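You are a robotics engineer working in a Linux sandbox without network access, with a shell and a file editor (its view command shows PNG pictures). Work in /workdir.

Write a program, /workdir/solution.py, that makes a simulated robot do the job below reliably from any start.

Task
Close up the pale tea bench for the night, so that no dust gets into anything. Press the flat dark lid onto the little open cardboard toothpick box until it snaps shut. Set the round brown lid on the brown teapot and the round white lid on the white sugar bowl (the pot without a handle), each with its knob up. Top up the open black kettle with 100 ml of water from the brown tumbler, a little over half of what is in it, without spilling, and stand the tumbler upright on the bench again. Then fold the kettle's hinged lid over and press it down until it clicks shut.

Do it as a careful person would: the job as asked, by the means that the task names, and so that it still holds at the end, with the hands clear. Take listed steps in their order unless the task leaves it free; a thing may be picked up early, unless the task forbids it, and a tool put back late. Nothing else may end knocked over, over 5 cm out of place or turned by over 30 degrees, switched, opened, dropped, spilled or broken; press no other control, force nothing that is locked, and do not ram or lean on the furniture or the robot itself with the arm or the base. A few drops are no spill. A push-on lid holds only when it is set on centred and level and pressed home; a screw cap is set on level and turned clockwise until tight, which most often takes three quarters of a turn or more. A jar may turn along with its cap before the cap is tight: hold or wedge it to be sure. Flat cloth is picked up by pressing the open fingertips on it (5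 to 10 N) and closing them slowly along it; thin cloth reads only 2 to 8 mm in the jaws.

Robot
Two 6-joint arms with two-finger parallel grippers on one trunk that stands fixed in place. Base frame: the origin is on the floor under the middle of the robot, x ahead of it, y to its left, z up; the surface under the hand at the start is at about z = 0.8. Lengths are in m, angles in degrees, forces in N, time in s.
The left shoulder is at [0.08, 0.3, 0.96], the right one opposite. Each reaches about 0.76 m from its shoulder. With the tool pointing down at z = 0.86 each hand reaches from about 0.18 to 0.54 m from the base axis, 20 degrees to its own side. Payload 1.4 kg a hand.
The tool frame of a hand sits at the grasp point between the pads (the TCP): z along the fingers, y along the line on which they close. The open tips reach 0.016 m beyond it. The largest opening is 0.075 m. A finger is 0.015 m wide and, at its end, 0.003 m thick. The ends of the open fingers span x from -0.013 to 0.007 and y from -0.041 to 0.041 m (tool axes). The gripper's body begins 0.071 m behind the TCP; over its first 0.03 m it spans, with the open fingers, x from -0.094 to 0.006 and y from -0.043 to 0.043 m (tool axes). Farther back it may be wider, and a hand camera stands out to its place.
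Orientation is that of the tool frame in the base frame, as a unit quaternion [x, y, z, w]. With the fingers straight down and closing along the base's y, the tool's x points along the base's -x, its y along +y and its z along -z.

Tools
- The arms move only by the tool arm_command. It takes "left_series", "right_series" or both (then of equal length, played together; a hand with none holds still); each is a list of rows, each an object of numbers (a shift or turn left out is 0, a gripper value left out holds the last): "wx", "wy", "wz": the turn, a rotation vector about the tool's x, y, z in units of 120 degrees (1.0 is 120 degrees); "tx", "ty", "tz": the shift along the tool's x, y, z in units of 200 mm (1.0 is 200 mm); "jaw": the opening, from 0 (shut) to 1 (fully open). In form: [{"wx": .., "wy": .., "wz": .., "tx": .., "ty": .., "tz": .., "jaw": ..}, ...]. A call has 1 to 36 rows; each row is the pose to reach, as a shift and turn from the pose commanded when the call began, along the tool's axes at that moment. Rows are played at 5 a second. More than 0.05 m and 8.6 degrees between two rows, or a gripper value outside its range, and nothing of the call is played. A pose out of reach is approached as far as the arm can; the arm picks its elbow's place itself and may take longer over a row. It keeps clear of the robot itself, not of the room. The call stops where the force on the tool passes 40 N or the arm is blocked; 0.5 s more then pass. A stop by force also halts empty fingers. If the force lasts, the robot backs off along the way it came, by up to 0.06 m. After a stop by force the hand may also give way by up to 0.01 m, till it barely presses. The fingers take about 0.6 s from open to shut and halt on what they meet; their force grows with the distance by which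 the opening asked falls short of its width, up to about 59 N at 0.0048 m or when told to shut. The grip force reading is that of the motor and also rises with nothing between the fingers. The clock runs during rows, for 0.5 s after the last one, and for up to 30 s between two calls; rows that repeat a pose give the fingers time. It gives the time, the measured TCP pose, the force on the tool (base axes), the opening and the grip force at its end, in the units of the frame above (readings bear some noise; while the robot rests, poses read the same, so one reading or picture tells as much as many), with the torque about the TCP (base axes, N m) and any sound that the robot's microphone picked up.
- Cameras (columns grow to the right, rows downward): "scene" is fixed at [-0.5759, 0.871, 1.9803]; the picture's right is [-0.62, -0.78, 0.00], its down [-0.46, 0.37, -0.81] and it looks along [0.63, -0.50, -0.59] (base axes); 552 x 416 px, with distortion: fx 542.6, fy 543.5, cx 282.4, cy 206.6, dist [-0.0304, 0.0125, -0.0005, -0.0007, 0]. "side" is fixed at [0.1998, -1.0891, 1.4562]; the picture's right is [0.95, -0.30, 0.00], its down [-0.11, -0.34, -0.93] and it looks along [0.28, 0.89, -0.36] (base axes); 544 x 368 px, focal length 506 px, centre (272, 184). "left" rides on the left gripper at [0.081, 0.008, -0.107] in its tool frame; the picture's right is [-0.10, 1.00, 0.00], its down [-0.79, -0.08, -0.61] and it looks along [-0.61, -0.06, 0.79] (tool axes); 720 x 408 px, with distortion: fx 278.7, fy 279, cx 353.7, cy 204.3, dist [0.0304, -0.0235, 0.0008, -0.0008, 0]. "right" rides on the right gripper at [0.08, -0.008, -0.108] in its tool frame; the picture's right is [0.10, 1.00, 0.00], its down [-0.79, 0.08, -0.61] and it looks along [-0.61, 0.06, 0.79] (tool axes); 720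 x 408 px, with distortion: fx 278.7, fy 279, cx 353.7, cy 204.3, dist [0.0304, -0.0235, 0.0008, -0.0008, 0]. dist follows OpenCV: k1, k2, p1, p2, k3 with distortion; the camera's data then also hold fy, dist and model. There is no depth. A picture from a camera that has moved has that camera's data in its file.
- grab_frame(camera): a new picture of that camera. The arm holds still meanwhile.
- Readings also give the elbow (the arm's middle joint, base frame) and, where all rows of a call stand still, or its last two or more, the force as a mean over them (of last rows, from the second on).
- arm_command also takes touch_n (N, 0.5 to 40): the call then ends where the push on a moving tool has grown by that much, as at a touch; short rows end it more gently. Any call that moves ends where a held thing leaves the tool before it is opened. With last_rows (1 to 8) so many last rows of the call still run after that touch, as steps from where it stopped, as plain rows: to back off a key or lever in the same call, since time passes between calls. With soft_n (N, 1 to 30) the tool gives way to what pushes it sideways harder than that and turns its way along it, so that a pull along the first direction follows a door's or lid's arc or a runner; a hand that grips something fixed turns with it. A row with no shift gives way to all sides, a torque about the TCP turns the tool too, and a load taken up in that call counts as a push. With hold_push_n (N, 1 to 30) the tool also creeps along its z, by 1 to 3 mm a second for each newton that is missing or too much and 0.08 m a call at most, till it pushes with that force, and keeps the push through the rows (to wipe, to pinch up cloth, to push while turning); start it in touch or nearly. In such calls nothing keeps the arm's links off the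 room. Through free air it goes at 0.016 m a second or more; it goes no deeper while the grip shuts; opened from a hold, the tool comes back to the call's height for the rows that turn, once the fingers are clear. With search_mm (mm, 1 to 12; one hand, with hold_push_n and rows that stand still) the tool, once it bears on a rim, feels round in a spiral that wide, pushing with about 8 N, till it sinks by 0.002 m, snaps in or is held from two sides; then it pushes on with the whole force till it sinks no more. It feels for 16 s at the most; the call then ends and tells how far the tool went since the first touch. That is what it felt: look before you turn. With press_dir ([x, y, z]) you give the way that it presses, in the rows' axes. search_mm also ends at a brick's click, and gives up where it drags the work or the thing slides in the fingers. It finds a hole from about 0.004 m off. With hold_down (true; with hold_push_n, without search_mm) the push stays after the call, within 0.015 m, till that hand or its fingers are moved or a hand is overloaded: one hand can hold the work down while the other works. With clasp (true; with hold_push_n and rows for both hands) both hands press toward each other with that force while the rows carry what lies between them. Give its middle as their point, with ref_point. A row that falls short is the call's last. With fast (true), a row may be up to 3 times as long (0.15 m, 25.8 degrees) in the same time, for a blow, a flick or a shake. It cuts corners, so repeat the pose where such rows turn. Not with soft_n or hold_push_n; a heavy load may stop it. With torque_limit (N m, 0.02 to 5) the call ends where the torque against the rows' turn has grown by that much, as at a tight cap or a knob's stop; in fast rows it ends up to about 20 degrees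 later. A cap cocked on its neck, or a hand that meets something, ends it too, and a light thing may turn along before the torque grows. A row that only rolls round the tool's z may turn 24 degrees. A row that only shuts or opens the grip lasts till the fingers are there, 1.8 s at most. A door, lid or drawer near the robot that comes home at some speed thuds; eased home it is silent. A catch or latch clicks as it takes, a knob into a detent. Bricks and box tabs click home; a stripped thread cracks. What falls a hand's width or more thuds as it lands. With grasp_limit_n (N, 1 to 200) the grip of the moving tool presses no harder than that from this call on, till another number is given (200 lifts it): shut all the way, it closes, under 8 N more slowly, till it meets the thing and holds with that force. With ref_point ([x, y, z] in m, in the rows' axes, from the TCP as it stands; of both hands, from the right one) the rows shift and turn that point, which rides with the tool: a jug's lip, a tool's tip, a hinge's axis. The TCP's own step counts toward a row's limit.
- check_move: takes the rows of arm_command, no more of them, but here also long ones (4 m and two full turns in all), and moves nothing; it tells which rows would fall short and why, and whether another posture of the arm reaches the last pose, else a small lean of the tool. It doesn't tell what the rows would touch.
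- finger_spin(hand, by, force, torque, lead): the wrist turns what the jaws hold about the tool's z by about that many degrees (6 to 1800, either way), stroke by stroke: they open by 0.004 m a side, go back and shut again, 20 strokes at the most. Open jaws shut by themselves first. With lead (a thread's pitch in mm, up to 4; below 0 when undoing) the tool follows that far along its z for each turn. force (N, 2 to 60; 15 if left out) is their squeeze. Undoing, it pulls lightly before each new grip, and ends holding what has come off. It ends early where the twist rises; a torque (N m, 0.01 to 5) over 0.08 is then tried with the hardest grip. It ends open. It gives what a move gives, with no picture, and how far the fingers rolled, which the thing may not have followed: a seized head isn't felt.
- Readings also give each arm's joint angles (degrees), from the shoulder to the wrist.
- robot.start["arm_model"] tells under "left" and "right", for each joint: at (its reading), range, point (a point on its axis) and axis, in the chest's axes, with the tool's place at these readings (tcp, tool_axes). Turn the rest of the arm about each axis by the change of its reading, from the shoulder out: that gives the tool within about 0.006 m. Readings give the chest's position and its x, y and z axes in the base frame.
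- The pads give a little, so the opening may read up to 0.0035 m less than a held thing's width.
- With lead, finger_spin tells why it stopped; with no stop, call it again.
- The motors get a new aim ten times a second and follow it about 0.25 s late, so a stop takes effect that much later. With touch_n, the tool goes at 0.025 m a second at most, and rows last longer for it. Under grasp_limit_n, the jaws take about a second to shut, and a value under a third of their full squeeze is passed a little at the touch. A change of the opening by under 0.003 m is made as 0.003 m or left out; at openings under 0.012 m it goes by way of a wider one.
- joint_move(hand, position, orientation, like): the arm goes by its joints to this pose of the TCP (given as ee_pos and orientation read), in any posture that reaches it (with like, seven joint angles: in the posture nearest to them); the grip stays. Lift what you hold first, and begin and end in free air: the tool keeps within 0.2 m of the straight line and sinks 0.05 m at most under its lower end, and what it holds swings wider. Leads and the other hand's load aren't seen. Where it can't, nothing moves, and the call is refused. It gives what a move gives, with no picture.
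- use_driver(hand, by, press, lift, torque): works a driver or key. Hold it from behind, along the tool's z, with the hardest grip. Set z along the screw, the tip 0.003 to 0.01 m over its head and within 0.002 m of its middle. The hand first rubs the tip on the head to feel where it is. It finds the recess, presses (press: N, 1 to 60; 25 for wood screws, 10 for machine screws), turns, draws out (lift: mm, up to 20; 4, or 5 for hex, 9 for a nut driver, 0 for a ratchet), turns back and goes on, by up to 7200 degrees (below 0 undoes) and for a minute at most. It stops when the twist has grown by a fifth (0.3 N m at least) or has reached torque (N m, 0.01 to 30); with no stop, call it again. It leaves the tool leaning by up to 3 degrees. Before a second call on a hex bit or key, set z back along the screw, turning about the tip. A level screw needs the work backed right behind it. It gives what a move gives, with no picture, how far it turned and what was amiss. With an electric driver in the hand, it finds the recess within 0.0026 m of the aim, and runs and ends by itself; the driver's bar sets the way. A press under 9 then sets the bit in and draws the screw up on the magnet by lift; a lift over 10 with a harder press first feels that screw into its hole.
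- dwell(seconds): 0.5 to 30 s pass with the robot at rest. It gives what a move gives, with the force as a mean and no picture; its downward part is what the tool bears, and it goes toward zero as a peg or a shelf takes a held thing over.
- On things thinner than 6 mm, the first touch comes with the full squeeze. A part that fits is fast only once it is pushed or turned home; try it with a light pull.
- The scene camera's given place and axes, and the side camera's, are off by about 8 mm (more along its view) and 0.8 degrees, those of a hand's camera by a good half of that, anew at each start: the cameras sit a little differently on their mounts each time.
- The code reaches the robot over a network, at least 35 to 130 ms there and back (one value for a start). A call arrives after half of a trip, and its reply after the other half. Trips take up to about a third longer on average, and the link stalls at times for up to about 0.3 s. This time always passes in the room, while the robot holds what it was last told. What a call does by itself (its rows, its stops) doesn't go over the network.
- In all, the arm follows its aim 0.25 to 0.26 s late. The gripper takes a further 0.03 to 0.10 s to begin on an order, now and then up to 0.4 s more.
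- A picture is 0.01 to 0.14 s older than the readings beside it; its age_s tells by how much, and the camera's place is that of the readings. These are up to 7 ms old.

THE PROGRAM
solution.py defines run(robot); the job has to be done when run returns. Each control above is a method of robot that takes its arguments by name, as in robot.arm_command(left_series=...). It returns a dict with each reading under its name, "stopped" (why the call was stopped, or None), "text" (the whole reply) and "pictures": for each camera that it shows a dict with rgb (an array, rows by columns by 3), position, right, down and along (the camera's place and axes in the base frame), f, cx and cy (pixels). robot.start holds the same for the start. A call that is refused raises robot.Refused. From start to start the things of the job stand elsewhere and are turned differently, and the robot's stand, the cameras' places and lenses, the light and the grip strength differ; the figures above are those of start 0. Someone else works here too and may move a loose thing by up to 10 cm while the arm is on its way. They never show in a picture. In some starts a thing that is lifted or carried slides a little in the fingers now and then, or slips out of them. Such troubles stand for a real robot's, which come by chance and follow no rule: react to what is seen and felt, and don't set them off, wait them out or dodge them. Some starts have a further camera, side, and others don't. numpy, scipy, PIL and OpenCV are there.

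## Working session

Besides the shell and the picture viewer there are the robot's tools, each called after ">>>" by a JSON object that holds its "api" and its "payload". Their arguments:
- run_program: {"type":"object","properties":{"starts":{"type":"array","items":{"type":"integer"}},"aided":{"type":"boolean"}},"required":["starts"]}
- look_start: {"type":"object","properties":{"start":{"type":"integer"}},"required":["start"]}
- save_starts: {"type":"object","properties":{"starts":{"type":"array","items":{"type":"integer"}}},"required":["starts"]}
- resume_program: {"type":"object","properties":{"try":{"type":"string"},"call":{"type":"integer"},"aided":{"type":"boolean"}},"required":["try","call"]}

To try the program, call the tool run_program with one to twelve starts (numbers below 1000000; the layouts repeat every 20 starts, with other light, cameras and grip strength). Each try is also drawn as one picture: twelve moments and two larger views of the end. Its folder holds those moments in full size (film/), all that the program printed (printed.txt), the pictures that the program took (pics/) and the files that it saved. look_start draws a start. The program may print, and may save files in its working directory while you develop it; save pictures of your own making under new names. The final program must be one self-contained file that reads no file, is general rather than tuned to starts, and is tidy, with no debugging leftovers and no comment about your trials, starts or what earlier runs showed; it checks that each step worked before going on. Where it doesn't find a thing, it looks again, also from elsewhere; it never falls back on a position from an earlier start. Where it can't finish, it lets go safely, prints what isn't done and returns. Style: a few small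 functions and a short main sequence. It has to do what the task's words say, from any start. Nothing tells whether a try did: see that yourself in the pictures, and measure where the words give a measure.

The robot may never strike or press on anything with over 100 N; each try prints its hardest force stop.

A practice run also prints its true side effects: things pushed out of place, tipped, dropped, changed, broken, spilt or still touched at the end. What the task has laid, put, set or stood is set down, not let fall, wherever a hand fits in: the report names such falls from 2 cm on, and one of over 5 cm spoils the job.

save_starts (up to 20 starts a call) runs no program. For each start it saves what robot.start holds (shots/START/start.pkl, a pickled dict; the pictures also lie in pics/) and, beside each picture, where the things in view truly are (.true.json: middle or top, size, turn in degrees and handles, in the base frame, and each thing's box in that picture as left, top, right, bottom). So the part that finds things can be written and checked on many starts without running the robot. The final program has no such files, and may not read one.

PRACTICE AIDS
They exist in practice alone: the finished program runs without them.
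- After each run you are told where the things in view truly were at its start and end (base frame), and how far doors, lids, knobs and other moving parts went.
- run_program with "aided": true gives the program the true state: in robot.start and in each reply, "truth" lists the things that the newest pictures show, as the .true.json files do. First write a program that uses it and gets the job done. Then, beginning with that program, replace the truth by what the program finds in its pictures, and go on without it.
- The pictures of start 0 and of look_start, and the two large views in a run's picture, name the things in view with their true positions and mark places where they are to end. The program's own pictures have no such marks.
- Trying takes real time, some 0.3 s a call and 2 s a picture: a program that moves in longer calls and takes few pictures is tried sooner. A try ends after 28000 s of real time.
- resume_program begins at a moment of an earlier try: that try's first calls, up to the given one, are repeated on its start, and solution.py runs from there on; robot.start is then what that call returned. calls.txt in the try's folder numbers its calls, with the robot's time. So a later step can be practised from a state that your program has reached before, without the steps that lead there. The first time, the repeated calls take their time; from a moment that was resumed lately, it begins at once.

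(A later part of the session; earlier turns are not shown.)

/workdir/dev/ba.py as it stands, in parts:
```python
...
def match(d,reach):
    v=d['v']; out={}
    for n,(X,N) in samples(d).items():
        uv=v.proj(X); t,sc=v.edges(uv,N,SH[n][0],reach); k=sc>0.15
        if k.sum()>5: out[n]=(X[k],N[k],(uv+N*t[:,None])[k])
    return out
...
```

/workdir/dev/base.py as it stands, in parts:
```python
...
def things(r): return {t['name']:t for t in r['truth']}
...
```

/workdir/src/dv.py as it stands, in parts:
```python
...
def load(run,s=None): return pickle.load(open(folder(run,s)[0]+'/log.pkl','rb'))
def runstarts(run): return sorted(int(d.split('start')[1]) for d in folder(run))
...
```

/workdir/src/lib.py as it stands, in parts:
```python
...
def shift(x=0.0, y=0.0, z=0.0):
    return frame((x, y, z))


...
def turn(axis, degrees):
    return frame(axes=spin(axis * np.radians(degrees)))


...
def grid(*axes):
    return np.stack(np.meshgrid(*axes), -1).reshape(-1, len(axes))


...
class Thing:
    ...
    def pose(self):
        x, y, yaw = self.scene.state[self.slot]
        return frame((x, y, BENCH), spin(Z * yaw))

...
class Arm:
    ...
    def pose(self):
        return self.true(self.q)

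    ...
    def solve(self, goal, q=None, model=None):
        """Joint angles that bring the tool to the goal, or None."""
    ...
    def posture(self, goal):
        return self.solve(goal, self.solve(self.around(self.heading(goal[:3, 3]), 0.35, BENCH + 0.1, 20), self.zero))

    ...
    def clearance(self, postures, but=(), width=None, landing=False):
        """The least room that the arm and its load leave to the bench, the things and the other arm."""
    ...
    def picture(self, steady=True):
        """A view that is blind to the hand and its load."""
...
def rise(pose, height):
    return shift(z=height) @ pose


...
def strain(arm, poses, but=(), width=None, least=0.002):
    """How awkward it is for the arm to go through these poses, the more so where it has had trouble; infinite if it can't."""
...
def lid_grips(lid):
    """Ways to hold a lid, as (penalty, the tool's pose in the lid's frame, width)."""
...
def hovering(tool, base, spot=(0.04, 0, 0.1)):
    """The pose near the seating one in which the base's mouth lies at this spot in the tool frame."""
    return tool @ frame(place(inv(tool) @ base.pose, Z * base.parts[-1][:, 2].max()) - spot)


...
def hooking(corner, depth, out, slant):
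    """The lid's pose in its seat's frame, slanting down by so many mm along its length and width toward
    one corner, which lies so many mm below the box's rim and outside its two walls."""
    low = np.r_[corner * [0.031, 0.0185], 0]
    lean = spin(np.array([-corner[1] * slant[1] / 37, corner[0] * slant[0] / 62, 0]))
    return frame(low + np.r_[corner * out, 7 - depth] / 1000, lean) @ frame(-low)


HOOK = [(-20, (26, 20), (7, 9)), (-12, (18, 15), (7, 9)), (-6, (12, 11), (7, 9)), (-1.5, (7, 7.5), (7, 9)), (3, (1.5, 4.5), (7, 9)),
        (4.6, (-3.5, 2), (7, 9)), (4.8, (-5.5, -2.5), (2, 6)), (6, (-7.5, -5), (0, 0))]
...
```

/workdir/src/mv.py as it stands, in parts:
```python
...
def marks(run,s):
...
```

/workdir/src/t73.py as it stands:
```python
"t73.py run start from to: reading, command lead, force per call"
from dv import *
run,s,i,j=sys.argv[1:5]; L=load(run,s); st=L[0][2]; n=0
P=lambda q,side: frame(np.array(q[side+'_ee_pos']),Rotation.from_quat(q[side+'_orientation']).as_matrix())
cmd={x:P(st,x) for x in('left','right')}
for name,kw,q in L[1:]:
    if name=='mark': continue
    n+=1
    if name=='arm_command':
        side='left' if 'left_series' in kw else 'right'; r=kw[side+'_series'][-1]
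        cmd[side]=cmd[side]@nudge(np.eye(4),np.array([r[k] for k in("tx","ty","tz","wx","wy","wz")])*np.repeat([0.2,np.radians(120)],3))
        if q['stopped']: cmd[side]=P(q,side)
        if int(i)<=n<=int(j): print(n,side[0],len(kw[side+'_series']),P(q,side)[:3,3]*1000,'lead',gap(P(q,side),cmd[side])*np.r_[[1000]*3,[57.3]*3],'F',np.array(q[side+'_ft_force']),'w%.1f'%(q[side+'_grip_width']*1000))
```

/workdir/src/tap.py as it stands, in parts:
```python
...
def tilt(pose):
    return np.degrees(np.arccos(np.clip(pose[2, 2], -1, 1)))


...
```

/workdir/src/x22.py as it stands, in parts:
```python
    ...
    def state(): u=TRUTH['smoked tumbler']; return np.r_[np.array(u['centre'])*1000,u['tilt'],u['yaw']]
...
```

View /workdir/view/a.png

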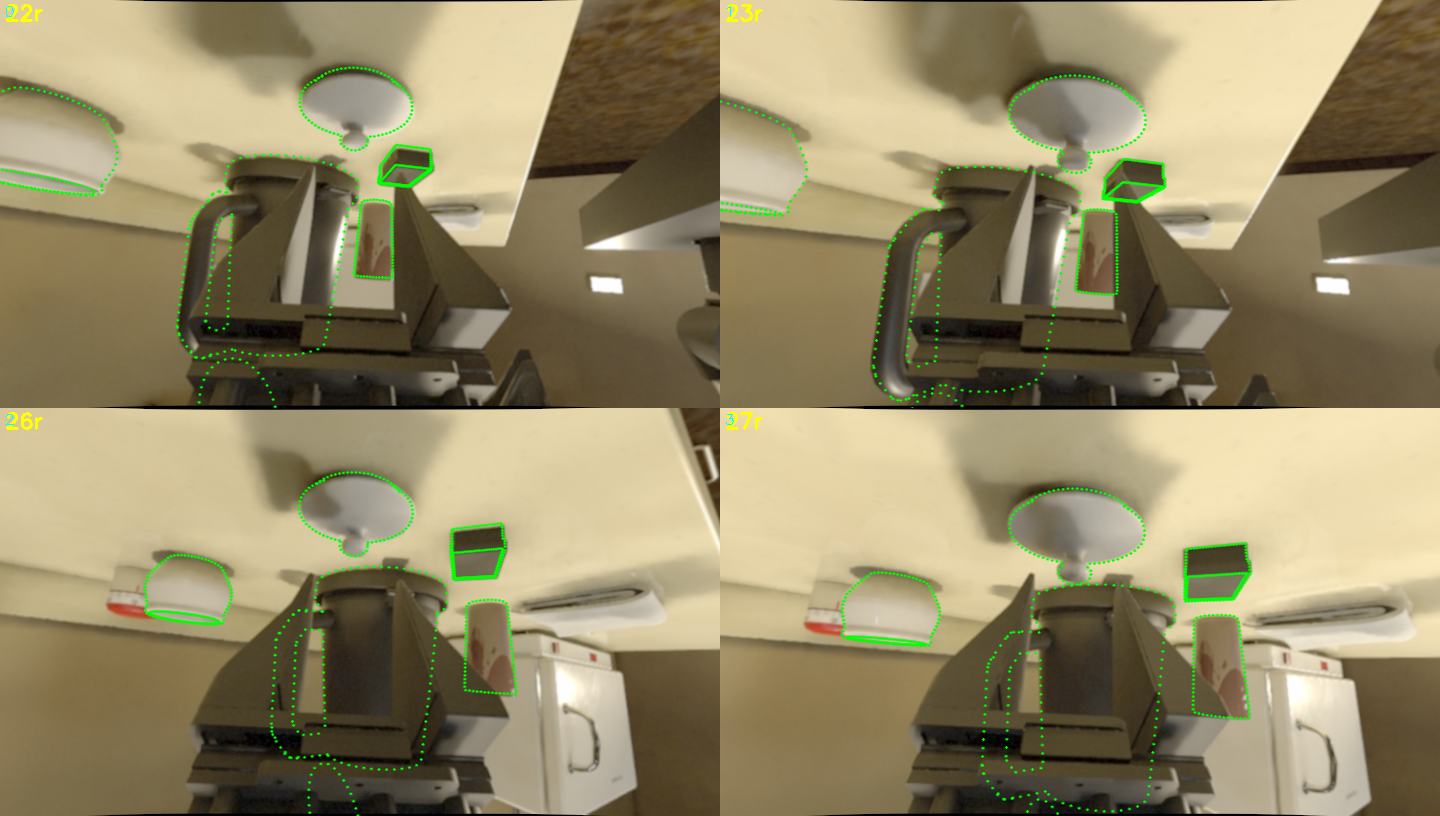

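```bash
cd /workdir/src; export OMP_NUM_THREADS=1; python3 t73.py 67 88 1 120 | grep " r "; python3 - <<'E'
from dv import *
L=load(67,88); n=0
for name,kw,q in L[1:]:
    if name=='mark': continue
    n+=1
    if name=='arm_command' and 'right_series' in kw and 85<n<116:
        t=[l for l in q['text'].splitlines() if not l.startswith(('left_','right_','time','chest'))]
        print(n,np.array(q['right_joint angles']),t)
E
```

```text
6 r 3 [ 287.  -300.9  924.3] lead [ 2.9 -0.1  4.3 -0.  -1.   0.2] F [ 1.2  0.8 -1.4] w75.0
7 r 5 [ 259.9 -300.1 1020.3] lead [ 1.2 -0.1  3.5 -0.1 -0.9 -0.3] F [-1.8 -1.3 -4.2] w75.0
10 r 1 [ 259.8 -299.1 1020.3] lead [ 2.2  0.5  1.3  0.  -0.1 -0.3] F [-2.8 -1.7 -3.5] w75.0
15 r 10 [ 248.5 -144.3 1038.1] lead [ 1.2  1.1  1.5  0.2 -0.5  0.4] F [-2.  -1.9 -4.1] w75.0
18 r 10 [ 255.3 -295.8 1028.2] lead [-2.5 -1.  -0.4  0.4 -0.  -0.7] F [1.8 1.7 1.5] w75.0
22 r 9 [ 299.7 -178.9 1128.1] lead [ 0.8  0.3  1.6 -0.2  0.1  0.1] F [-1.5 -1.9 -2.7] w75.0
28 r 7 [ 309.2 -189.7 1080.4] lead [ 0.6 -1.2  0.8  0.2 -0.3 -0.2] F [2.2 1.  4.3] w75.0
34 r 10 [ 277.9 -275.8 1025.8] lead [ 0.8 -0.1  1.6  0.2  0.2 -0.2] F [-1.9  1.7 -3.1] w75.0
75 r 4 [ 278.7 -276.  1027.2] lead [-0.   0.1  0.2  0.1  0.  -0.2] F [-1.6  1.1 -2.3] w39.0
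76 r 18 [ 437.3 -132.5  899. ] lead [-1.1 -1.  -4.6 -0.4  0.4  0.3] F [0.5 0.4 1.2] w39.0
79 r 4 [ 437.7 -132.5  864.1] lead [-2.  -2.8 -8.5  0.   0.7  0.2] F [-0.7 -0.1  1.6] w39.0
80 r 3 [ 436.8 -134.6  858.8] lead [-1.6 -2.1 -7.  -0.   0.6  0.4] F [0.3 0.8 0.4] w39.0
83 r 4 [ 436.7 -134.7  838.5] lead [-1.8 -1.  -6.7 -0.3  0.4  0.3] F [-0.8 -0.1  1.7] w39.0
84 r 4 [ 436.  -134.5  838. ] lead [ 0.7 -0.2  0.5  0.   0.   0. ] F [-0.9 -1.8 -0.9] w39.0
85 r 4 [ 436.5 -134.6  838.4] lead [ 0.2 -0.1  0.1 -0.  -0.   0.2] F [-1.8 -0.1 -0.1] w14.7
86 r 3 [ 438.2 -132.7  840.4] lead [ 1.4 -1.5  3.7  0.1 -0.6 -0.1] F [-4.2 -1.9 -0.5] w14.7
87 r 3 [ 434.7 -133.6  864.3] lead [ 1.6 -0.2  9.2  0.7 -0.8 -0.1] F [ 5.5  2.8 -2. ] w14.7
90 r 23 [ 486.2 -260.9  992.9] lead [-6.7 -2.8 -4.4 -0.1  2.6 -0.1] F [1.5 1.4 0.4] w14.7
91 r 3 [ 491.7 -262.4  992.9] lead [-18.7  -5.4  -1.1  -1.3   4.9  -0.5] F [-5.6 -1.  -4.7] w14.7
92 r 3 [ 482.7 -262.5  984.9] lead [-24.8  -3.7  12.3  -1.3   4.8   0.1] F [ 6.   0.8 -0.3] w14.7
93 r 3 [ 482.3 -262.5  990.3] lead [-23.9  -2.2  17.6  -1.5   5.    0.8] F [ 5.   1.6 -0.4] w14.7
98 r 8 [ 390.8 -281.9  970.8] lead [-5.5 -2.  13.9 -0.6  0.7  0.8] F [3.1 1.2 1.4] w14.7
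99 r 4 [ 412.3 -278.8  953.5] lead [-6.1 -0.5  7.4 -0.4  2.   0.7] F [0.5 1.6 1.3] w14.7
100 r 2 [ 412.8 -278.5  946.7] lead [-6.8 -0.6  8.3 -0.3  1.8  0.2] F [-0.7  0.5  0.1] w14.7
101 r 2 [ 412.8 -277.6  942.4] lead [-7.  -0.1 10.8 -0.2  1.3  0.6] F [1.9 0.6 2. ] w14.7
102 r 1 [ 412.9 -279.1  937.1] lead [-6.9 -0.7 12.  -0.6  1.2  0.8] F [2.5 1.1 0.4] w14.7
103 r 1 [ 413.6 -277.7  933.2] lead [-8.6  0.4  7.5 -0.2  1.9  0.7] F [0.  0.6 2.1] w14.7
104 r 1 [ 412.6 -278.6  927.5] lead [-8.9  0.9  8.3 -0.4  1.8  0.4] F [-0.4  0.   1.4] w14.7
105 r 1 [ 413.  -278.6  926.9] lead [-9.3  0.6  4.2 -0.9  1.8  0.4] F [1.7 0.4 5.2] w14.7
106 r 1 [ 412.8 -278.2  926.8] lead [-9.5  0.5 -0.7 -0.7  2.5  0.4] F [5.6 0.3 8.9] w14.7
107 r 1 [ 413.1 -278.   926. ] lead [-10.2   3.   -5.6  -0.2   3.3   1.2] F [-0.9  0.8  9. ] w14.7
108 r 1 [ 413.  -277.5  925.3] lead [-10.8   2.8 -10.1  -0.1   3.9   1.1] F [-4.  -0.6 10.6] w14.7
109 r 4 [ 413.5 -279.7  926.7] lead [-0.5  2.2 -1.4  0.2  0.7  0.5] F [2.3 2.1 9.2] w14.7
110 r 4 [ 418.4 -278.5  922.1] lead [-5.4  1.   3.2  0.2  1.3  0.4] F [2.6 0.9 5.9] w39.8
111 r 6 [ 417.4 -277.2  971.3] lead [-5.3  1.2 19.3  0.   0.4  0.4] F [ 0.6  0.6 -2.2] w39.8
114 r 19 [ 256.6 -299.4 1027.7] lead [-5.3 -0.1 16.1  0.   1.4  0.1] F [0.7 0.9 0.8] w39.8
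115 r 4 [ 256.5 -299.4 1027.3] lead [-5.2 -0.1 16.5  0.   1.2  0.2] F [ 0.6 -0.7 -0.2] w42.9
116 r 19 [351.1   0.5 898.4] lead [-13.5   0.3   7.4  -0.5   1.7   1.1] F [ 0.2 -0.4  2. ] w42.9
117 r 3 [345.5  -1.  896.2] lead [-11.9   1.7  17.2   0.5   0.8   1. ] F [ 3.8  2.9 -0.1] w42.9
120 r 4 [358.   25.3 870.8] lead [-9.1  2.1 12.2  0.   1.5  0.6] F [-2.3 -3.7 -0.1] w42.9
86 [ 27.4  39.9   0.   82.2  52.8  90.9 -31.3] ["right joints allow a turn about the tool's z of: [150.0, -80.0]"]
87 [ 27.4  38.5   0.   79.1  58.2  90.8 -31.1] ["right joints allow a turn about the tool's z of: [150.0, -80.0]"]
90 [ 10.7  35.1   0.   55.4  82.7  90.3 -63.2] ["right joints allow a turn about the tool's z of: [20.0, -50.0]"]
91 [ 10.4  36.1   0.   53.9  82.7  90.6 -62.9] ["right joints allow a turn about the tool's z of: [0.0, -50.0]"]
92 [ 10.6  35.9   0.   56.   83.   90.7 -62.6] ['right hand out of reach, approached as far as the arm can: row 1 (row 1: joint 4 at its end (1 is at the shoulder); short by 0.008 m and 1.0 degrees)', "right joints allow a turn about the tool's z of: [0.0, -50.0]"]
93 [ 10.6  35.1   0.   56.1  83.1  90.7 -62.9] ['right hand out of reach, approached as far as the arm can: row 1 (row 1: joint 4 at its end (1 is at the shoulder); short by 0.006 m and 0.0 degrees)', "right joints allow a turn about the tool's z of: [0.0, -50.0]"]
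98 [ 10.4  16.9   0.   87.4  75.7  91.  -62.9] ["right joints allow a turn about the tool's z of: [190.0, -50.0]"]
99 [ 10.3  17.5   0.   90.4  67.5  90.9 -63.3] ["right joints allow a turn about the tool's z of: [190.0, -50.0]"]
100 [ 10.3  17.9   0.   91.3  66.4  91.  -63. ] ["right joints allow a turn about the tool's z of: [190.0, -50.0]"]
101 [ 10.3  17.9   0.   92.3  65.2  90.6 -63.1] ["right joints allow a turn about the tool's z of: [190.0, -50.0]"]
102 [ 10.2  17.9   0.   93.5  63.8  91.  -63.1] ["right joints allow a turn about the tool's z of: [190.0, -50.0]"]
103 [ 10.3  18.1   0.   94.1  63.   90.8 -63.4] ["right joints allow a turn about the tool's z of: [190.0, -50.0]"]
104 [ 10.2  18.2   0.   95.3  61.8  90.8 -63.3] ["right joints allow a turn about the tool's z of: [190.0, -50.0]"]
105 [ 10.3  18.2   0.   95.4  61.6  90.9 -63.3] ["right joints allow a turn about the tool's z of: [190.0, -50.0]"]
106 [ 10.5  17.7   0.   96.2  60.7  91.2 -63. ] ["right joints allow a turn about the tool's z of: [190.0, -50.0]"]
107 [ 10.4  17.8   0.   96.3  60.6  91.  -63.1] ["right joints allow a turn about the tool's z of: [190.0, -50.0]"]
108 [ 10.6  17.8   0.   96.4  60.5  91.2 -63.1] ["right joints allow a turn about the tool's z of: [190.0, -50.0]"]
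109 [ 10.4  17.3   0.   96.8  60.   91.5 -62.9] ["right joints allow a turn about the tool's z of: [190.0, -50.0]"]
110 [ 10.4  18.1   0.   96.9  58.5  91.5 -62.9] ["right joints allow a turn about the tool's z of: [190.0, -50.0]"]
111 [ 10.6  16.9   0.   87.1  69.6  91.3 -62.7] ["right joints allow a turn about the tool's z of: [190.0, -50.0]"]
114 [  0.3 -23.8   0.  112.1  71.8  90.7   1.7] ["right joints allow a turn about the tool's z of: [130.0, -130.0]"]
115 [  0.4 -23.8   0.  112.2  71.8  90.8   1.9] ["right joints allow a turn about the tool's z of: [130.0, -130.0]"]
```

```bash
cd /workdir/src; export OMP_NUM_THREADS=1; cat > t94.py <<'E'
"unusual reply lines"
from dv import *
import re
for run in sys.argv[1:]:
    for s in runstarts(run):
        try: L=load(run,s)
        except Exception: continue
        n=0
        for name,kw,q in L[1:]:
            if name=='mark': continue
            n+=1
            if name=='arm_command':
                side='left' if 'left_series' in kw else 'right'
                t=[l for l in q['text'].splitlines() if not l.startswith(('left_','right_','time','chest','heard')) and 'joints allow a turn' not in l]
                t=[l for l in t if not re.match(r'(left|right) (force|mean)',l)]
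                if t: print(run,s,n,len(kw[side+'_series']),np.array(q[side+'_joint angles']),[l[:230] for l in t])
E
python3 t94.py 58 59 60 61 62 64 65 66 67 | cut -c1-330 | head -80; python3 - <<'E'
from dv import *
L=load(67,88); print(L[0][2]['arm_model']['right']['range'])
E
```

```text
62 40 135 5 [ 11.1  24.1   0.  106.1  27.8  87.9   6.8] ['stops so far: 1, the hardest at 40 N', 'stopped in row 4 (left hand): the force on the tool passed its limit at 40 N (the readings are from after the stop); the commanded pose is now the measured one']
62 40 136 4 [ 11.1  24.    0.  106.2  27.9  87.7   6.8] ['stops so far: 1, the hardest at 40 N']
62 40 137 3 [ 11.   21.1   0.  102.6  34.5  87.7   6.8] ['stops so far: 1, the hardest at 40 N']
62 40 138 7 [ 16.5  -1.    0.  132.6  17.4  98.6  11. ] ['stops so far: 1, the hardest at 40 N']
62 40 141 3 [ 16.7   0.9   0.  135.2  12.7  99.6  11.1] ['stops so far: 1, the hardest at 40 N']
62 40 142 2 [ 16.4   2.1   0.  136.1  10.7  99.1  10.8] ['stops so far: 1, the hardest at 40 N']
62 40 143 2 [ 16.4   2.9   0.  137.2   8.7  99.5  10.7] ['stops so far: 1, the hardest at 40 N']
62 40 144 2 [ 16.2   4.1   0.  137.3   8.1  98.7  10.7] ['stops so far: 1, the hardest at 40 N']
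62 40 145 1 [ 16.3   4.1   0.  137.6   7.4  99.4  11.1] ['stops so far: 1, the hardest at 40 N']
62 40 146 1 [ 16.6   4.9   0.  137.8   6.2  99.3  10.6] ['stops so far: 1, the hardest at 40 N']
62 40 147 1 [ 16.5   5.1   0.  139.2   4.4  99.1  10.7] ['stops so far: 1, the hardest at 40 N']
62 40 148 1 [ 16.3   6.2   0.  139.2   3.9  98.9  10.6] ['stops so far: 1, the hardest at 40 N']
62 40 149 1 [ 16.4   6.4   0.  139.3   3.8  99.2  10.8] ['stops so far: 1, the hardest at 40 N']
62 40 150 1 [ 16.2   6.5   0.  139.3   3.6  99.1  10.7] ['stops so far: 1, the hardest at 40 N']
62 40 151 4 [ 16.5   5.9   0.  139.4   4.   99.   11. ] ['stops so far: 1, the hardest at 40 N']
62 40 152 4 [ 16.5   5.9   0.  139.4   4.1  98.9  11. ] ['stops so far: 1, the hardest at 40 N']
62 40 153 7 [ 18.7 -12.    0.  136.6  25.2  99.6  13. ] ['stops so far: 1, the hardest at 40 N']
62 40 156 9 [  1.7 -22.8   0.  112.   72.   91.6  -2.2] ['stops so far: 1, the hardest at 40 N']
62 40 157 4 [  1.7 -22.8   0.  112.   72.   91.6  -2.2] ['stops so far: 1, the hardest at 40 N']
62 40 158 10 [ 14.6   6.6   0.  120.8  35.2  95.5  10.7] ['stops so far: 1, the hardest at 40 N']
62 40 161 4 [ 14.7  11.7   0.  124.1  26.4  95.7  10.3] ['stops so far: 1, the hardest at 40 N']
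62 40 164 4 [ 14.6  15.    0.  125.3  21.8  95.2  10.1] ['stops so far: 1, the hardest at 40 N']
62 40 165 3 [ 14.5  15.4   0.  124.9  21.4  95.5  10.4] ['stops so far: 1, the hardest at 40 N']
62 40 166 3 [ 14.4  15.4   0.  124.9  22.1  95.5  10.4] ['stops so far: 1, the hardest at 40 N']
62 40 167 4 [ 14.5  15.1   0.  125.   22.4  95.   10.3] ['stops so far: 1, the hardest at 40 N']
62 40 168 4 [ 14.5  14.8   0.  125.3  22.4  95.   10.4] ['stops so far: 1, the hardest at 40 N']
62 40 169 3 [ 14.6  14.7   0.  125.1  22.7  95.1  10.4] ['stops so far: 1, the hardest at 40 N']
62 40 170 3 [ 14.4  10.6   0.  122.4  29.3  94.8  10.3] ['stops so far: 1, the hardest at 40 N']
62 40 173 5 [ 9.  17.   0.  98.4 47.  93.3  4.3] ['stops so far: 1, the hardest at 40 N']
62 40 176 4 [ 9.  17.   0.  98.4 47.  93.3  4.4] ['stops so far: 1, the hardest at 40 N']
62 40 177 3 [ 9.  15.9  0.  93.  53.3 93.4  4.4] ['stops so far: 1, the hardest at 40 N']
62 40 178 9 [ 14.4   9.    0.  119.1  34.3  95.5  10.4] ['stops so far: 1, the hardest at 40 N']
62 40 181 3 [ 14.1  10.4   0.  121.4  30.4  94.7  10.3] ['stops so far: 1, the hardest at 40 N']
62 40 182 2 [ 14.1  11.6   0.  122.1  28.9  95.1  10.6] ['stops so far: 1, the hardest at 40 N']
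62 40 183 2 [ 14.   11.9   0.  123.6  26.8  94.7  10.5] ['stops so far: 1, the hardest at 40 N']
62 40 184 2 [ 13.9  13.    0.  123.8  25.7  95.3  10.2] ['stops so far: 1, the hardest at 40 N']
62 40 185 1 [ 14.   13.4   0.  123.8  25.5  94.4  10.5] ['stops so far: 1, the hardest at 40 N']
62 40 186 1 [ 14.2  13.9   0.  124.1  23.8  95.4  10.5] ['stops so far: 1, the hardest at 40 N']
62 40 187 1 [ 14.2  13.8   0.  124.4  24.5  94.6  10.5] ['stops so far: 1, the hardest at 40 N']
62 40 188 1 [ 14.2  13.7   0.  124.4  24.1  95.   10.4] ['stops so far: 1, the hardest at 40 N']
62 40 189 1 [ 14.2  14.1   0.  124.8  23.1  94.8  10.3] ['stops so far: 1, the hardest at 40 N']
62 40 190 1 [ 14.3  15.    0.  125.3  22.3  95.1  10.3] ['stops so far: 1, the hardest at 40 N']
62 40 191 1 [ 14.   15.    0.  125.4  22.1  94.9  10.3] ['stops so far: 1, the hardest at 40 N']
62 40 192 1 [ 14.   15.    0.  125.5  22.   94.9  10.3] ['stops so far: 1, the hardest at 40 N']
62 40 193 4 [ 14.1  14.4   0.  125.9  21.8  94.9  10.3] ['stops so far: 1, the hardest at 40 N']
62 40 194 4 [ 14.   14.4   0.  125.9  22.1  94.3  10.3] ['stops so far: 1, the hardest at 40 N']
62 40 195 7 [ 14.4   2.2   0.  120.3  40.1  94.4  11. ] ['stops so far: 1, the hardest at 40 N']
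62 40 198 9 [  2.3 -22.4   0.  111.7  71.9  91.7  -2.1] ['stops so far: 1, the hardest at 40 N']
62 40 199 4 [  2.3 -22.4   0.  111.7  71.9  91.7  -2.1] ['stops so far: 1, the hardest at 40 N']
62 40 200 10 [ 18.4  -7.2   0.  137.9  19.6 100.7  12.2] ['stops so far: 1, the hardest at 40 N']
62 40 203 4 [ 16.9   1.3   0.  139.2   9.3  99.5  10.8] ['stops so far: 1, the hardest at 40 N']
62 40 206 4 [ 16.2   5.8   0.  139.6   4.2  99.   10.6] ['stops so far: 1, the hardest at 40 N']
62 40 207 3 [ 16.4   6.2   0.  139.1   4.3  99.5  10.6] ['stops so far: 1, the hardest at 40 N']
62 40 208 4 [ 16.5   5.7   0.  139.2   4.4  99.1  10.8] ['stops so far: 1, the hardest at 40 N']
62 40 209 4 [ 16.5   5.7   0.  139.3   4.9  98.9  10.8] ['stops so far: 1, the hardest at 40 N']
62 40 210 3 [ 16.5   5.1   0.  139.2   4.7  98.9  11. ] ['stops so far: 1, the hardest at 40 N']
62 40 211 3 [ 16.2   0.5   0.  136.3  12.9  98.7  10.6] ['stops so far: 1, the hardest at 40 N']
62 40 216 14 [ 39.8  21.5   0.   95.   38.7 108.9  33. ] ['stops so far: 1, the hardest at 40 N']
62 40 221 14 [ 39.5  10.8   0.  125.9   7.7 121.   26.3] ['stops so far: 1, the hardest at 40 N']
62 40 222 4 [ 37.6  11.3   0.  127.1   5.2 120.3  24.8] ['stops so far: 1, the hardest at 40 N']
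62 40 223 3 [ 36.2  12.4   0.  127.7   3.5 119.6  23.3] ['stops so far: 1, the hardest at 40 N']
62 40 224 3 [ 35.3  13.1   0.  128.    2.1 119.   22.4] ['stops so far: 1, the hardest at 40 N']
62 40 225 3 [ 34.2  13.4   0.  129.4  -0.2 118.5  21.5] ['stops so far: 1, the hardest at 40 N']
62 40 226 3 [ 33.   13.5   0.  129.8  -1.1 117.8  20.4] ['stops so far: 1, the hardest at 40 N']
62 40 227 6 [ 28.6  14.3   0.  127.3   1.2 109.9  19.7] ['stops so far: 1, the hardest at 40 N']
62 40 228 9 [ 25.   19.9   0.  116.9  14.3 103.   19.9] ['stops so far: 1, the hardest at 40 N']
62 40 229 3 [ 25.   20.    0.  117.3  14.  102.7  20. ] ['stops so far: 1, the hardest at 40 N']
62 40 230 3 [ 25.   20.1   0.  117.6  13.5 102.5  20. ] ['stops so far: 1, the hardest at 40 N']
62 40 231 4 [ 25.1  19.6   0.  117.8  13.2 102.7  20. ] ['stops so far: 1, the hardest at 40 N']
62 40 232 4 [ 25.2  19.3   0.  118.2  13.  102.7  20.2] ['stops so far: 1, the hardest at 40 N']
62 40 233 4 [ 25.2  19.3   0.  118.2  13.  102.6  20.2] ['stops so far: 1, the hardest at 40 N']
62 40 234 5 [ 27.1   8.7   0.  117.5  25.  103.   22.1] ['stops so far: 1, the hardest at 40 N']
62 40 235 13 [  1.6 -23.    0.  112.2  71.7  91.5  -2.4] ['stops so far: 1, the hardest at 40 N']
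62 40 236 4 [ -0.7 -20.4   0.  110.3  72.9  89.5   0.4] ['stops so far: 1, the hardest at 40 N']
62 40 237 15 [ 41.6   3.5   0.  124.3  19.2  88.6  -1.6] ['stops so far: 1, the hardest at 40 N']
62 40 240 4 [ 42.4  10.6   0.  124.3  12.   88.6  -1.2] ['stops so far: 1, the hardest at 40 N']
62 40 243 4 [ 43.   15.4   0.  123.4   7.2  88.9  -1. ] ['stops so far: 1, the hardest at 40 N']
62 40 244 3 [ 42.6  15.4   0.  123.    8.5  88.5  -1.1] ['stops so far: 1, the hardest at 40 N']
62 40 245 3 [ 42.5  15.4   0.  123.5   7.9  88.9  -1. ] ['stops so far: 1, the hardest at 40 N']
62 40 246 4 [ 42.4  15.4   0.  123.5   7.9  88.9  -1.3] ['stops so far: 1, the hardest at 40 N']
[[-148.0, 173.0], [-88.0, 118.0], [0.0, 0.0], [2.0, 175.0], [-88.0, 88.0], [2.0, 178.0], [-118.0, 118.0]]Exception ignored on flushing sys.stdout:
BrokenPipeError: [Errno 32] Broken pipe
```

```bash
cd /workdir/src; export OMP_NUM_THREADS=1; sed -i "s/'chest','heard'/'chest','heard','stops so far'/" t94.py; python3 t94.py $(seq 36 67) > /tmp/odd.txt; wc -l /tmp/odd.txt; cut -c1-290 /tmp/odd.txt | head -50
```

```text
17 /tmp/odd.txt
37 23 115 3 [ 30.3  22.5   0.  116.2   3.6 125.5  28.1] ['stopped in row 3 (right hand): the held thing left the tool; the commanded pose is now the measured one']
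37 24 193 16 [  2.7   7.5   0.  116.7 -11.6 130.2  18.5] ['stopped in row 7 (left hand): the held thing left the tool; the commanded pose is now the measured one']
37 27 238 16 [ 13.5   9.1   0.  117.8 -11.3 128.3  18.5] ['stopped in row 7 (left hand): the held thing left the tool; the commanded pose is now the measured one']
38 24 12 2 [  2.7  12.7   0.  121.4 -21.1 130.5  19.2] ['stopped in row 2 (left hand): the held thing left the tool; the commanded pose is now the measured one']
49 44 4 4 [30.3 45.   0.  63.5 41.2 92.4  1.6] ['the left tool went since the first touch: [0.0021, -0.0026, -0.0056]', 'stopped in row 4 (left hand): it sank and bears again, or is held from two sides; the commanded pose is now the measured one']
49 44 25 4 [30.9 42.1  0.  70.8 31.7 93.2  2. ] ['the left tool went since the first touch: [0.0033, -0.0031, -0.0002]']
49 44 52 4 [30.9 33.1  0.  90.2 12.  93.2  2.2] ['the left tool went since the first touch: [0.0024, -0.0024, -0.0026]']
49 44 77 4 [ 31.3  26.3   0.  111.  -15.5  94.5   2. ] ['the left tool went since the first touch: [-0.0039, 0.0007, -0.0005]']
49 44 132 4 [ 31.6  21.7   0.  117.4 -14.3  91.2   4.6] ['the left tool went since the first touch: [-0.0024, -0.0014, -0.0005]']
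49 44 173 4 [ 22.8  20.2   0.  109.7  11.7  59.8 -21.8] ['the left tool went since the first touch: [0.0039, -0.0009, -0.0007]']
62 40 135 5 [ 11.1  24.1   0.  106.1  27.8  87.9   6.8] ['stopped in row 4 (left hand): the force on the tool passed its limit at 40 N (the readings are from after the stop); the commanded pose is now the measured one']
65 62 313 16 [ 12.4  14.6   0.  106.7 -10.  126.5  13.1] ['stopped in row 7 (left hand): the held thing left the tool; the commanded pose is now the measured one']
65 69 153 3 [ 34.2  20.5   0.  107.3  19.3  93.5   3. ] ['stopped in row 3 (right hand): the held thing left the tool; the commanded pose is now the measured one']
65 69 233 16 [ 18.1  12.5   0.  106.1 -10.1 126.5  18.4] ['stopped in row 8 (left hand): the held thing left the tool; the commanded pose is now the measured one']
67 87 122 14 [ 30.4  13.9   0.  108.8  32.4  71.9 -29.7] ['stopped in row 5 (right hand): the held thing left the tool; the commanded pose is now the measured one']
67 88 92 3 [ 10.6  35.9   0.   56.   83.   90.7 -62.6] ['right hand out of reach, approached as far as the arm can: row 1 (row 1: joint 4 at its end (1 is at the shoulder); short by 0.008 m and 1.0 degrees)']
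67 88 93 3 [ 10.6  35.1   0.   56.1  83.1  90.7 -62.9] ['right hand out of reach, approached as far as the arm can: row 1 (row 1: joint 4 at its end (1 is at the shoulder); short by 0.006 m and 0.0 degrees)']
```

```bash
cd /workdir/src; export OMP_NUM_THREADS=1; cat > t95.py <<'E'
"box hook feasibility in a logged scene"
from mv import *
run,s,p=sys.argv[1:4]
for n,sc,a,T in marks(run,s):
    if a.bench_colour is None: a.picture()
    if n==int(p): break
lid,box=sc.things['box lid'],sc.things['box']
print({k:(t.pose[:2,3]*1000,round(np.degrees(sc.state[t.slot][2]))) for k,t in sc.things.items()})
for arm in sc.arms:
    arm.thing=lid
    for pen,grip,w in lid_grips(lid):
        arm.held=inv(grip); arm.width=w
        for ang in (0,180):
            seat=box.pose@shift(z=.013)@turn(Z,ang); tool=seat@grip
            q=arm.posture(tool)
            if q is None: continue
            rooms=[]
            for c in grid([-1,1],[-1,1]):
                qs=[arm.solve(seat@hooking(c,*st)@grip,q) for st in HOOK]
                rooms.append(np.nan if any(x is None for x in qs) else arm.clearance(qs,[box],landing=True)*1000)
            print(arm.side,'w%.0f lean%.0f'%(w*1000,180-tilt(grip)),ang,'seat %.1f open %.1f'%(arm.clearance([q],[box],landing=True)*1000,arm.clearance([q],[box],w+.015,landing=True)*1000),np.array(rooms),'cost %.1f'%strain(arm,[tool,rise(tool,.036),hovering(tool,box)],[box],w+.015))
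    arm.thing=None
E
python3 t95.py 67 78 19; python3 t95.py 67 80 19; python3 mv.py 67 78 12 19; cp ../view/a.png ../view/b.png;  python3 mv.py 67 80 12 19
```

```text
{'sugar lid': (array([489.9, 137.4]), 0), 'teapot lid': (array([ 399.3, -163.8]), 0), 'box lid': (array([427.9, 278.1]), 90), 'box': (array([511.9, 308.9]), 97), 'sugar bowl': (array([567. ,  -0.7]), 0), 'teapot': (array([ 636. , -176.3]), 0), 'tumbler': (array([579.7, 379.3]), 0), 'kettle': (array([638.6, 217. ]), 270)}
left w37 lean15 0 seat -7.4 open -7.4 [  nan   nan -14.1  -9.3] cost inf
left w37 lean15 180 seat 12.9 open 11.7 [4.7 5.5 nan nan] cost 5.3
left w37 lean22 0 seat -1.5 open -1.5 [ nan  nan -8.6 -0.9] cost inf
left w37 lean22 180 seat 6.7 open 6.7 [ 8.3 -2.   nan  nan] cost 8.7
left w37 lean28 0 seat 6.4 open 3.9 [ nan  nan -1.6  8.2] cost inf
left w37 lean28 180 seat 1.2 open 1.2 [ 1.8 -7.2  nan  nan] cost inf
left w37 lean34 0 seat 0.7 open 0.7 [nan nan nan 1.7] cost inf
left w37 lean34 180 seat -3.2 open -3.2 [ -3.8 -10.9   nan   nan] cost inf
left w37 lean40 0 seat -13.9 open -13.9 [  nan   nan   nan -12.9] cost inf
left w37 lean40 180 seat -6.2 open -6.2 [ -8.1 -12.8   nan   nan] cost inf
left w62 lean15 180 seat -16.2 open -21.5 [-12.8 -25.2   nan   nan] cost inf
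left w62 lean22 180 seat -7.8 open -11.8 [ -6.3 -16.1 -35.3 -40.4] cost inf
left w62 lean28 180 seat 1.0 open -2.2 [  1.2  -6.8 -28.7 -33.5] cost inf
left w62 lean34 180 seat 10.9 open 8.1 [ 10.1   3.3 -23.  -25.3] cost 4.3
left w62 lean40 180 seat 20.6 open 16.4 [ 12.   12.  -14.9 -15.9] cost 0.6
{'sugar lid': (array([345.8,  72.8]), 0), 'teapot lid': (array([352. , -43.1]), 0), 'box lid': (array([383.5, 227.7]), 90), 'box': (array([456.9, 137.4]), 89), 'sugar bowl': (array([652.1, -92.9]), 0), 'teapot': (array([ 594.4, -223.9]), 0), 'tumbler': (array([534. , 326.1]), 0), 'kettle': (array([592.1, 163.6]), 270)}
left w37 lean15 0 seat -8.5 open -11.6 [  nan -28.1   nan -13.3] cost inf
left w37 lean15 180 seat -8.2 open -15.7 [-13.  -12.6 -29.9   nan] cost inf
left w37 lean22 0 seat -8.4 open -15.0 [nan nan nan nan] cost inf
left w37 lean22 180 seat -8.4 open -15.0 [-13.2  -8.3 -31.4 -22.9] cost inf
left w37 lean28 180 seat -8.5 open -12.3 [-13.3  -4.7 -30.8 -24.8] cost inf
left w37 lean34 180 seat -8.5 open -8.7 [-13.4  -4.3 -31.7 -36.9] cost inf
left w37 lean40 180 seat -5.0 open -5.2 [-12.7  -0.8 -29.9 -31.3] cost inf
left w62 lean15 180 seat -17.7 open -17.7 [-19.1 -24.6 -46.1 -46.1] cost inf
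left w62 lean22 180 seat 6.3 open 6.9 [  1.    1.3 -34.1 -40.8] cost 7.2
left w62 lean28 180 seat 9.5 open 9.5 [  4.7   4.3 -22.8 -30.9] cost 3.4
left w62 lean34 180 seat 9.5 open 9.5 [  4.7   4.3 -11.  -16.7] cost 3.5
left w62 lean40 180 seat 9.5 open 9.5 [ 4.7  4.3 -6.9  0.3] cost 3.6
right w37 lean28 0 seat -52.9 open -52.9 [  nan   nan   nan -61.8] cost inf
right w37 lean34 0 seat -63.2 open -63.2 [  nan   nan -61.3 -64.2] cost inf
right w37 lean40 0 seat -62.1 open -62.1 [-68.8   nan -64.7 -61.3] cost inf
right w62 lean34 180 seat -23.8 open -23.8 [nan nan nan nan] cost inf
right w62 lean40 180 seat -10.9 open -10.9 [-16.9 -27.2   nan   nan] cost inf
```

View /workdir/view/b.png

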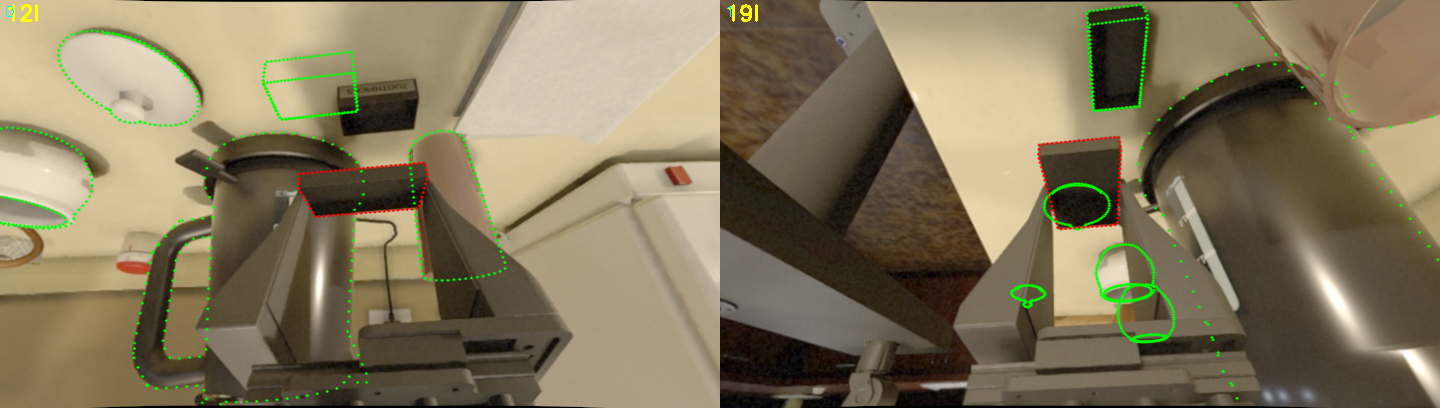

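View /workdir/view/a.png

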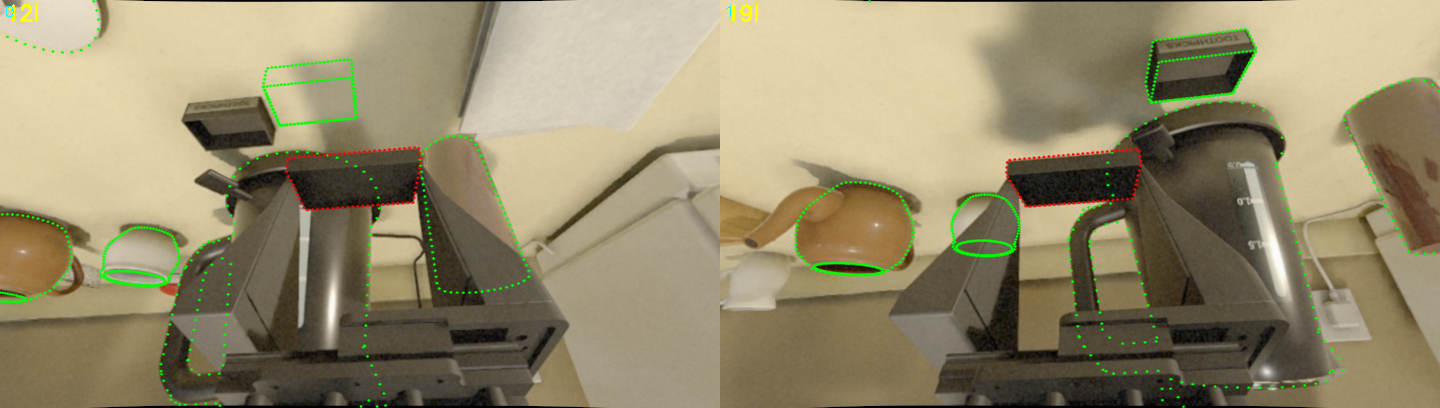

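```bash
cd /workdir/src; export OMP_NUM_THREADS=1; cat t6.py t83.py mkx.py mk.sh; cat x22.py | head -30
```

```text
from t2 import *
def world(s):
    r=Fake(truth.start(s)); sc=Scene(); arms=[Arm(r,sc,x) for x in('left','right')]; setall(sc,truth.truth(s))
    for a in arms: a.q=a.solve(a.home)
    for t in sc.things.values(): t.sure=True
    return sc
if __name__=='__main__':
  for s in truth.starts():
    sc=world(s); T=sc.things; t0=time.time(); o=[]
    for l,b,h in(('box lid','box',.013),('teapot lid','teapot',.087),('sugar lid','sugar bowl',.058)):
        try: p=plan_lid(sc,T[l],T[b],h); o.append((p[0].side[0],round(180-tilt(p[1])),round(p[2]*1000))); T[l].stands=False; cover(T[b],T[l],h)
        except Trouble: o.append('FAIL')
    try: p=plan_pour(sc,T['tumbler'],T['kettle']); o.append((p[0].side[0],p[2],len(list(islice(mouth_views(p[0],T['tumbler']),9)))))
    except Trouble: o.append('FAIL')
    try: p=plan_fold(sc,T['kettle']); o.append((p[0].side[0],round(180-tilt(p[1])),round(np.degrees(np.arctan2(p[1][1,2],p[1][0,2])))))
    except Trouble: o.append('FAIL')
    print(s,*o,round(time.time()-t0))
from t6 import *
for s in map(int,sys.argv[1:]):
    sc=world(s); T=sc.things; lid,box=T['box lid'],T['box']; print('layout',s)
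    for a in sc.arms:
        room=lambda poses,but,w: a.clearance([a.posture(p) for p in poses],but,w,True)*1000
        for penalty,grip,w in lid_grips(lid):
            cost,g=cheapest((strain(a,[lid.pose@g,lid.pose@g@shift(z=-.06)],[lid],min(JAW,w+.024)),g) for g in[grip,turn(Z,180)@grip])
            if cost==np.inf: continue
            c2,seat=cheapest(seatings(a,lid,box,.013,g,w))
            if c2<np.inf: print(' ',a.side,'lean %.0f w %.0f pen %.1f pick %.1f seat %.1f sum %.1f'%(180-tilt(g),w*1000,penalty,cost,c2,penalty+cost+c2),'room %.0f %.0f'%(room([lid.pose@g],[lid],min(JAW,w+.024)),room([box.pose@seat@g],[lid,box],w+.015)))
"mkx.py run start pic xfile [python assignments]: solution that restores the mark of that picture, then runs xfile's _run(scene)"
from dv import *
import base64,zlib,subprocess
run,s,p,x=sys.argv[1:5]; L=load(run,s); st={k:v for k,v in L[0][2].items() if k not in('pictures','truth')}
marks=[];n=0;mounts={}
for name,kw,q in L[1:]:
    n+=name=='grab_frame'
    if name=='mark':
        mounts[q['side']]=q['mount']
        if n==int(p): mark=q
from mv import marks as _marks
colours={}
for k,sc,a,T in _marks(run,s):
    if a.bench_colour is None: a.picture(); colours[a.side]=a.bench_colour
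    if len(colours)==2: break
def plain(o):
    if isinstance(o,np.ndarray): return o.tolist()
    if isinstance(o,np.generic): return o.item()
    if isinstance(o,dict): return {k:plain(v) for k,v in o.items()}
    if isinstance(o,(list,tuple)): return [plain(v) for v in o]
    return o
open('_restore.py','w').write(f'''
SAVED={plain((st,mark,mounts,colours))!r}
def restore(robot):
    global camera_mount
    st,q,mounts,colours=SAVED; now=robot.start; robot.start={{**st,'pictures':{{'left':0,'right':0}}}}; V=View
    camera_mount=lambda *a:(1,np.eye(4)); globals()['View']=lambda p:None
    sc=Scene(); arms={{x:Arm(robot,sc,x) for x in('left','right')}}; globals()['View']=V
    for a,qq,l in zip(sc.arms,q['q'],q['lash']): a.q=np.array(qq); a.lash=l; a.bench_colour=np.array(colours[a.side]); a.mount=np.array(mounts[a.side]); a.read(robot.dwell(seconds=.5) if 'left_ee_pos' not in now else now); a.command=a.reading
    sc.state=np.array(q['state']); sc.cov=np.array(q['cov'])
    a=arms[q['side']]; a.thing=q['thing'] and sc.things[q['thing']]; a.held=q['held'] and np.array(q['held']); a.shut=bool(a.thing)
    if q['lid']!=sc.lid_angle: sc.swing_lid(q['lid'])
    for k,(s_,su,lo,n) in q['flags'].items():
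        t=sc.things[k]; t.stands,t.sure,t.loose=s_,su,lo
        if n>len(t.parts):
            l,h={{'box':('box lid',.013),'teapot':('teapot lid',.087),'sugar bowl':('sugar lid',.058)}}[k]; cover(t,sc.things[l],h)
    return sc,a
def _run(robot): experiment(robot,*restore(robot))
'''+open(x).read()+'\n'+'\n'.join(sys.argv[5:])+'\n')
subprocess.run(['./mk.sh','tap.py','_restore.py'])
#!/bin/bash
cd /workdir/src; cat a_geo.py b_view.py c_scene.py d_arm.py $(ls e_*.py 2>/dev/null) > lib.py; cat lib.py "$@" > /workdir/solution.py; python3 -m py_compile /workdir/solution.py

def experiment(robot):
    sc=Scene(); arms=[Arm(robot,sc,s) for s in('left','right')]
    for a in arms: a.calibrate()
    survey(sc,sc.things.values(),least=3); a=arms[0]; t=sc.things['tumbler']; out=[]
    def state(): u=TRUTH['smoked tumbler']; return np.r_[np.array(u['centre'])*1000,u['tilt'],u['yaw']]
    for width in (.062,.015):
        a.set_jaws(width)
        for phi in (0,30,60,90,-30,-60,-90):
            a.go(shift(t.pose[0,3]-.14,t.pose[1,3],.9)@pointing(0,10)); sc.look(a,t); sc.look(a,t); s0=state(); p0=t.pose
            for z in (-25,-35,-45,-55,-70,-90):
                tp=shift(*(state()-s0)[:2]/1000)@p0; sc.state[t.slot[:2]]=tp[:2,3]
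                pose=lambda d: shift(tp[0,3]-d,tp[1,3],.93+z/1000)@pointing(phi,0)@shift(.044)
                def room(p):
                    c,r,_=a.balls(a.solve(p),a.width); return (t.distance(c)-r).min()
                try:
                    d=.06
                    while room(pose(d))<.034: d+=.003
                    a.go(pose(d+.005)); ref=state()
                    for _ in range(22):
                        d-=.0025; a.line(pose(d),.4)
                        if np.abs(state()-ref)[:4].max()>.9: break
                    rim=place(inv(a.pose)@tp,Z*.13); out.append((a.width,phi,z,inv(a.pose)@tp,room(a.pose)))
                    note('RES w%.0f phi%d z%d'%(a.width*1000,phi,z),rim*1000,'room %.0f'%(room(a.pose)*1000),state()-ref)
                    a.line(pose(d+.035),.6)
                except (Trouble,TypeError) as e: note('RES',phi,z,e)
    pickle.dump(out,open('probe.pkl','wb'))
_run=experiment
```

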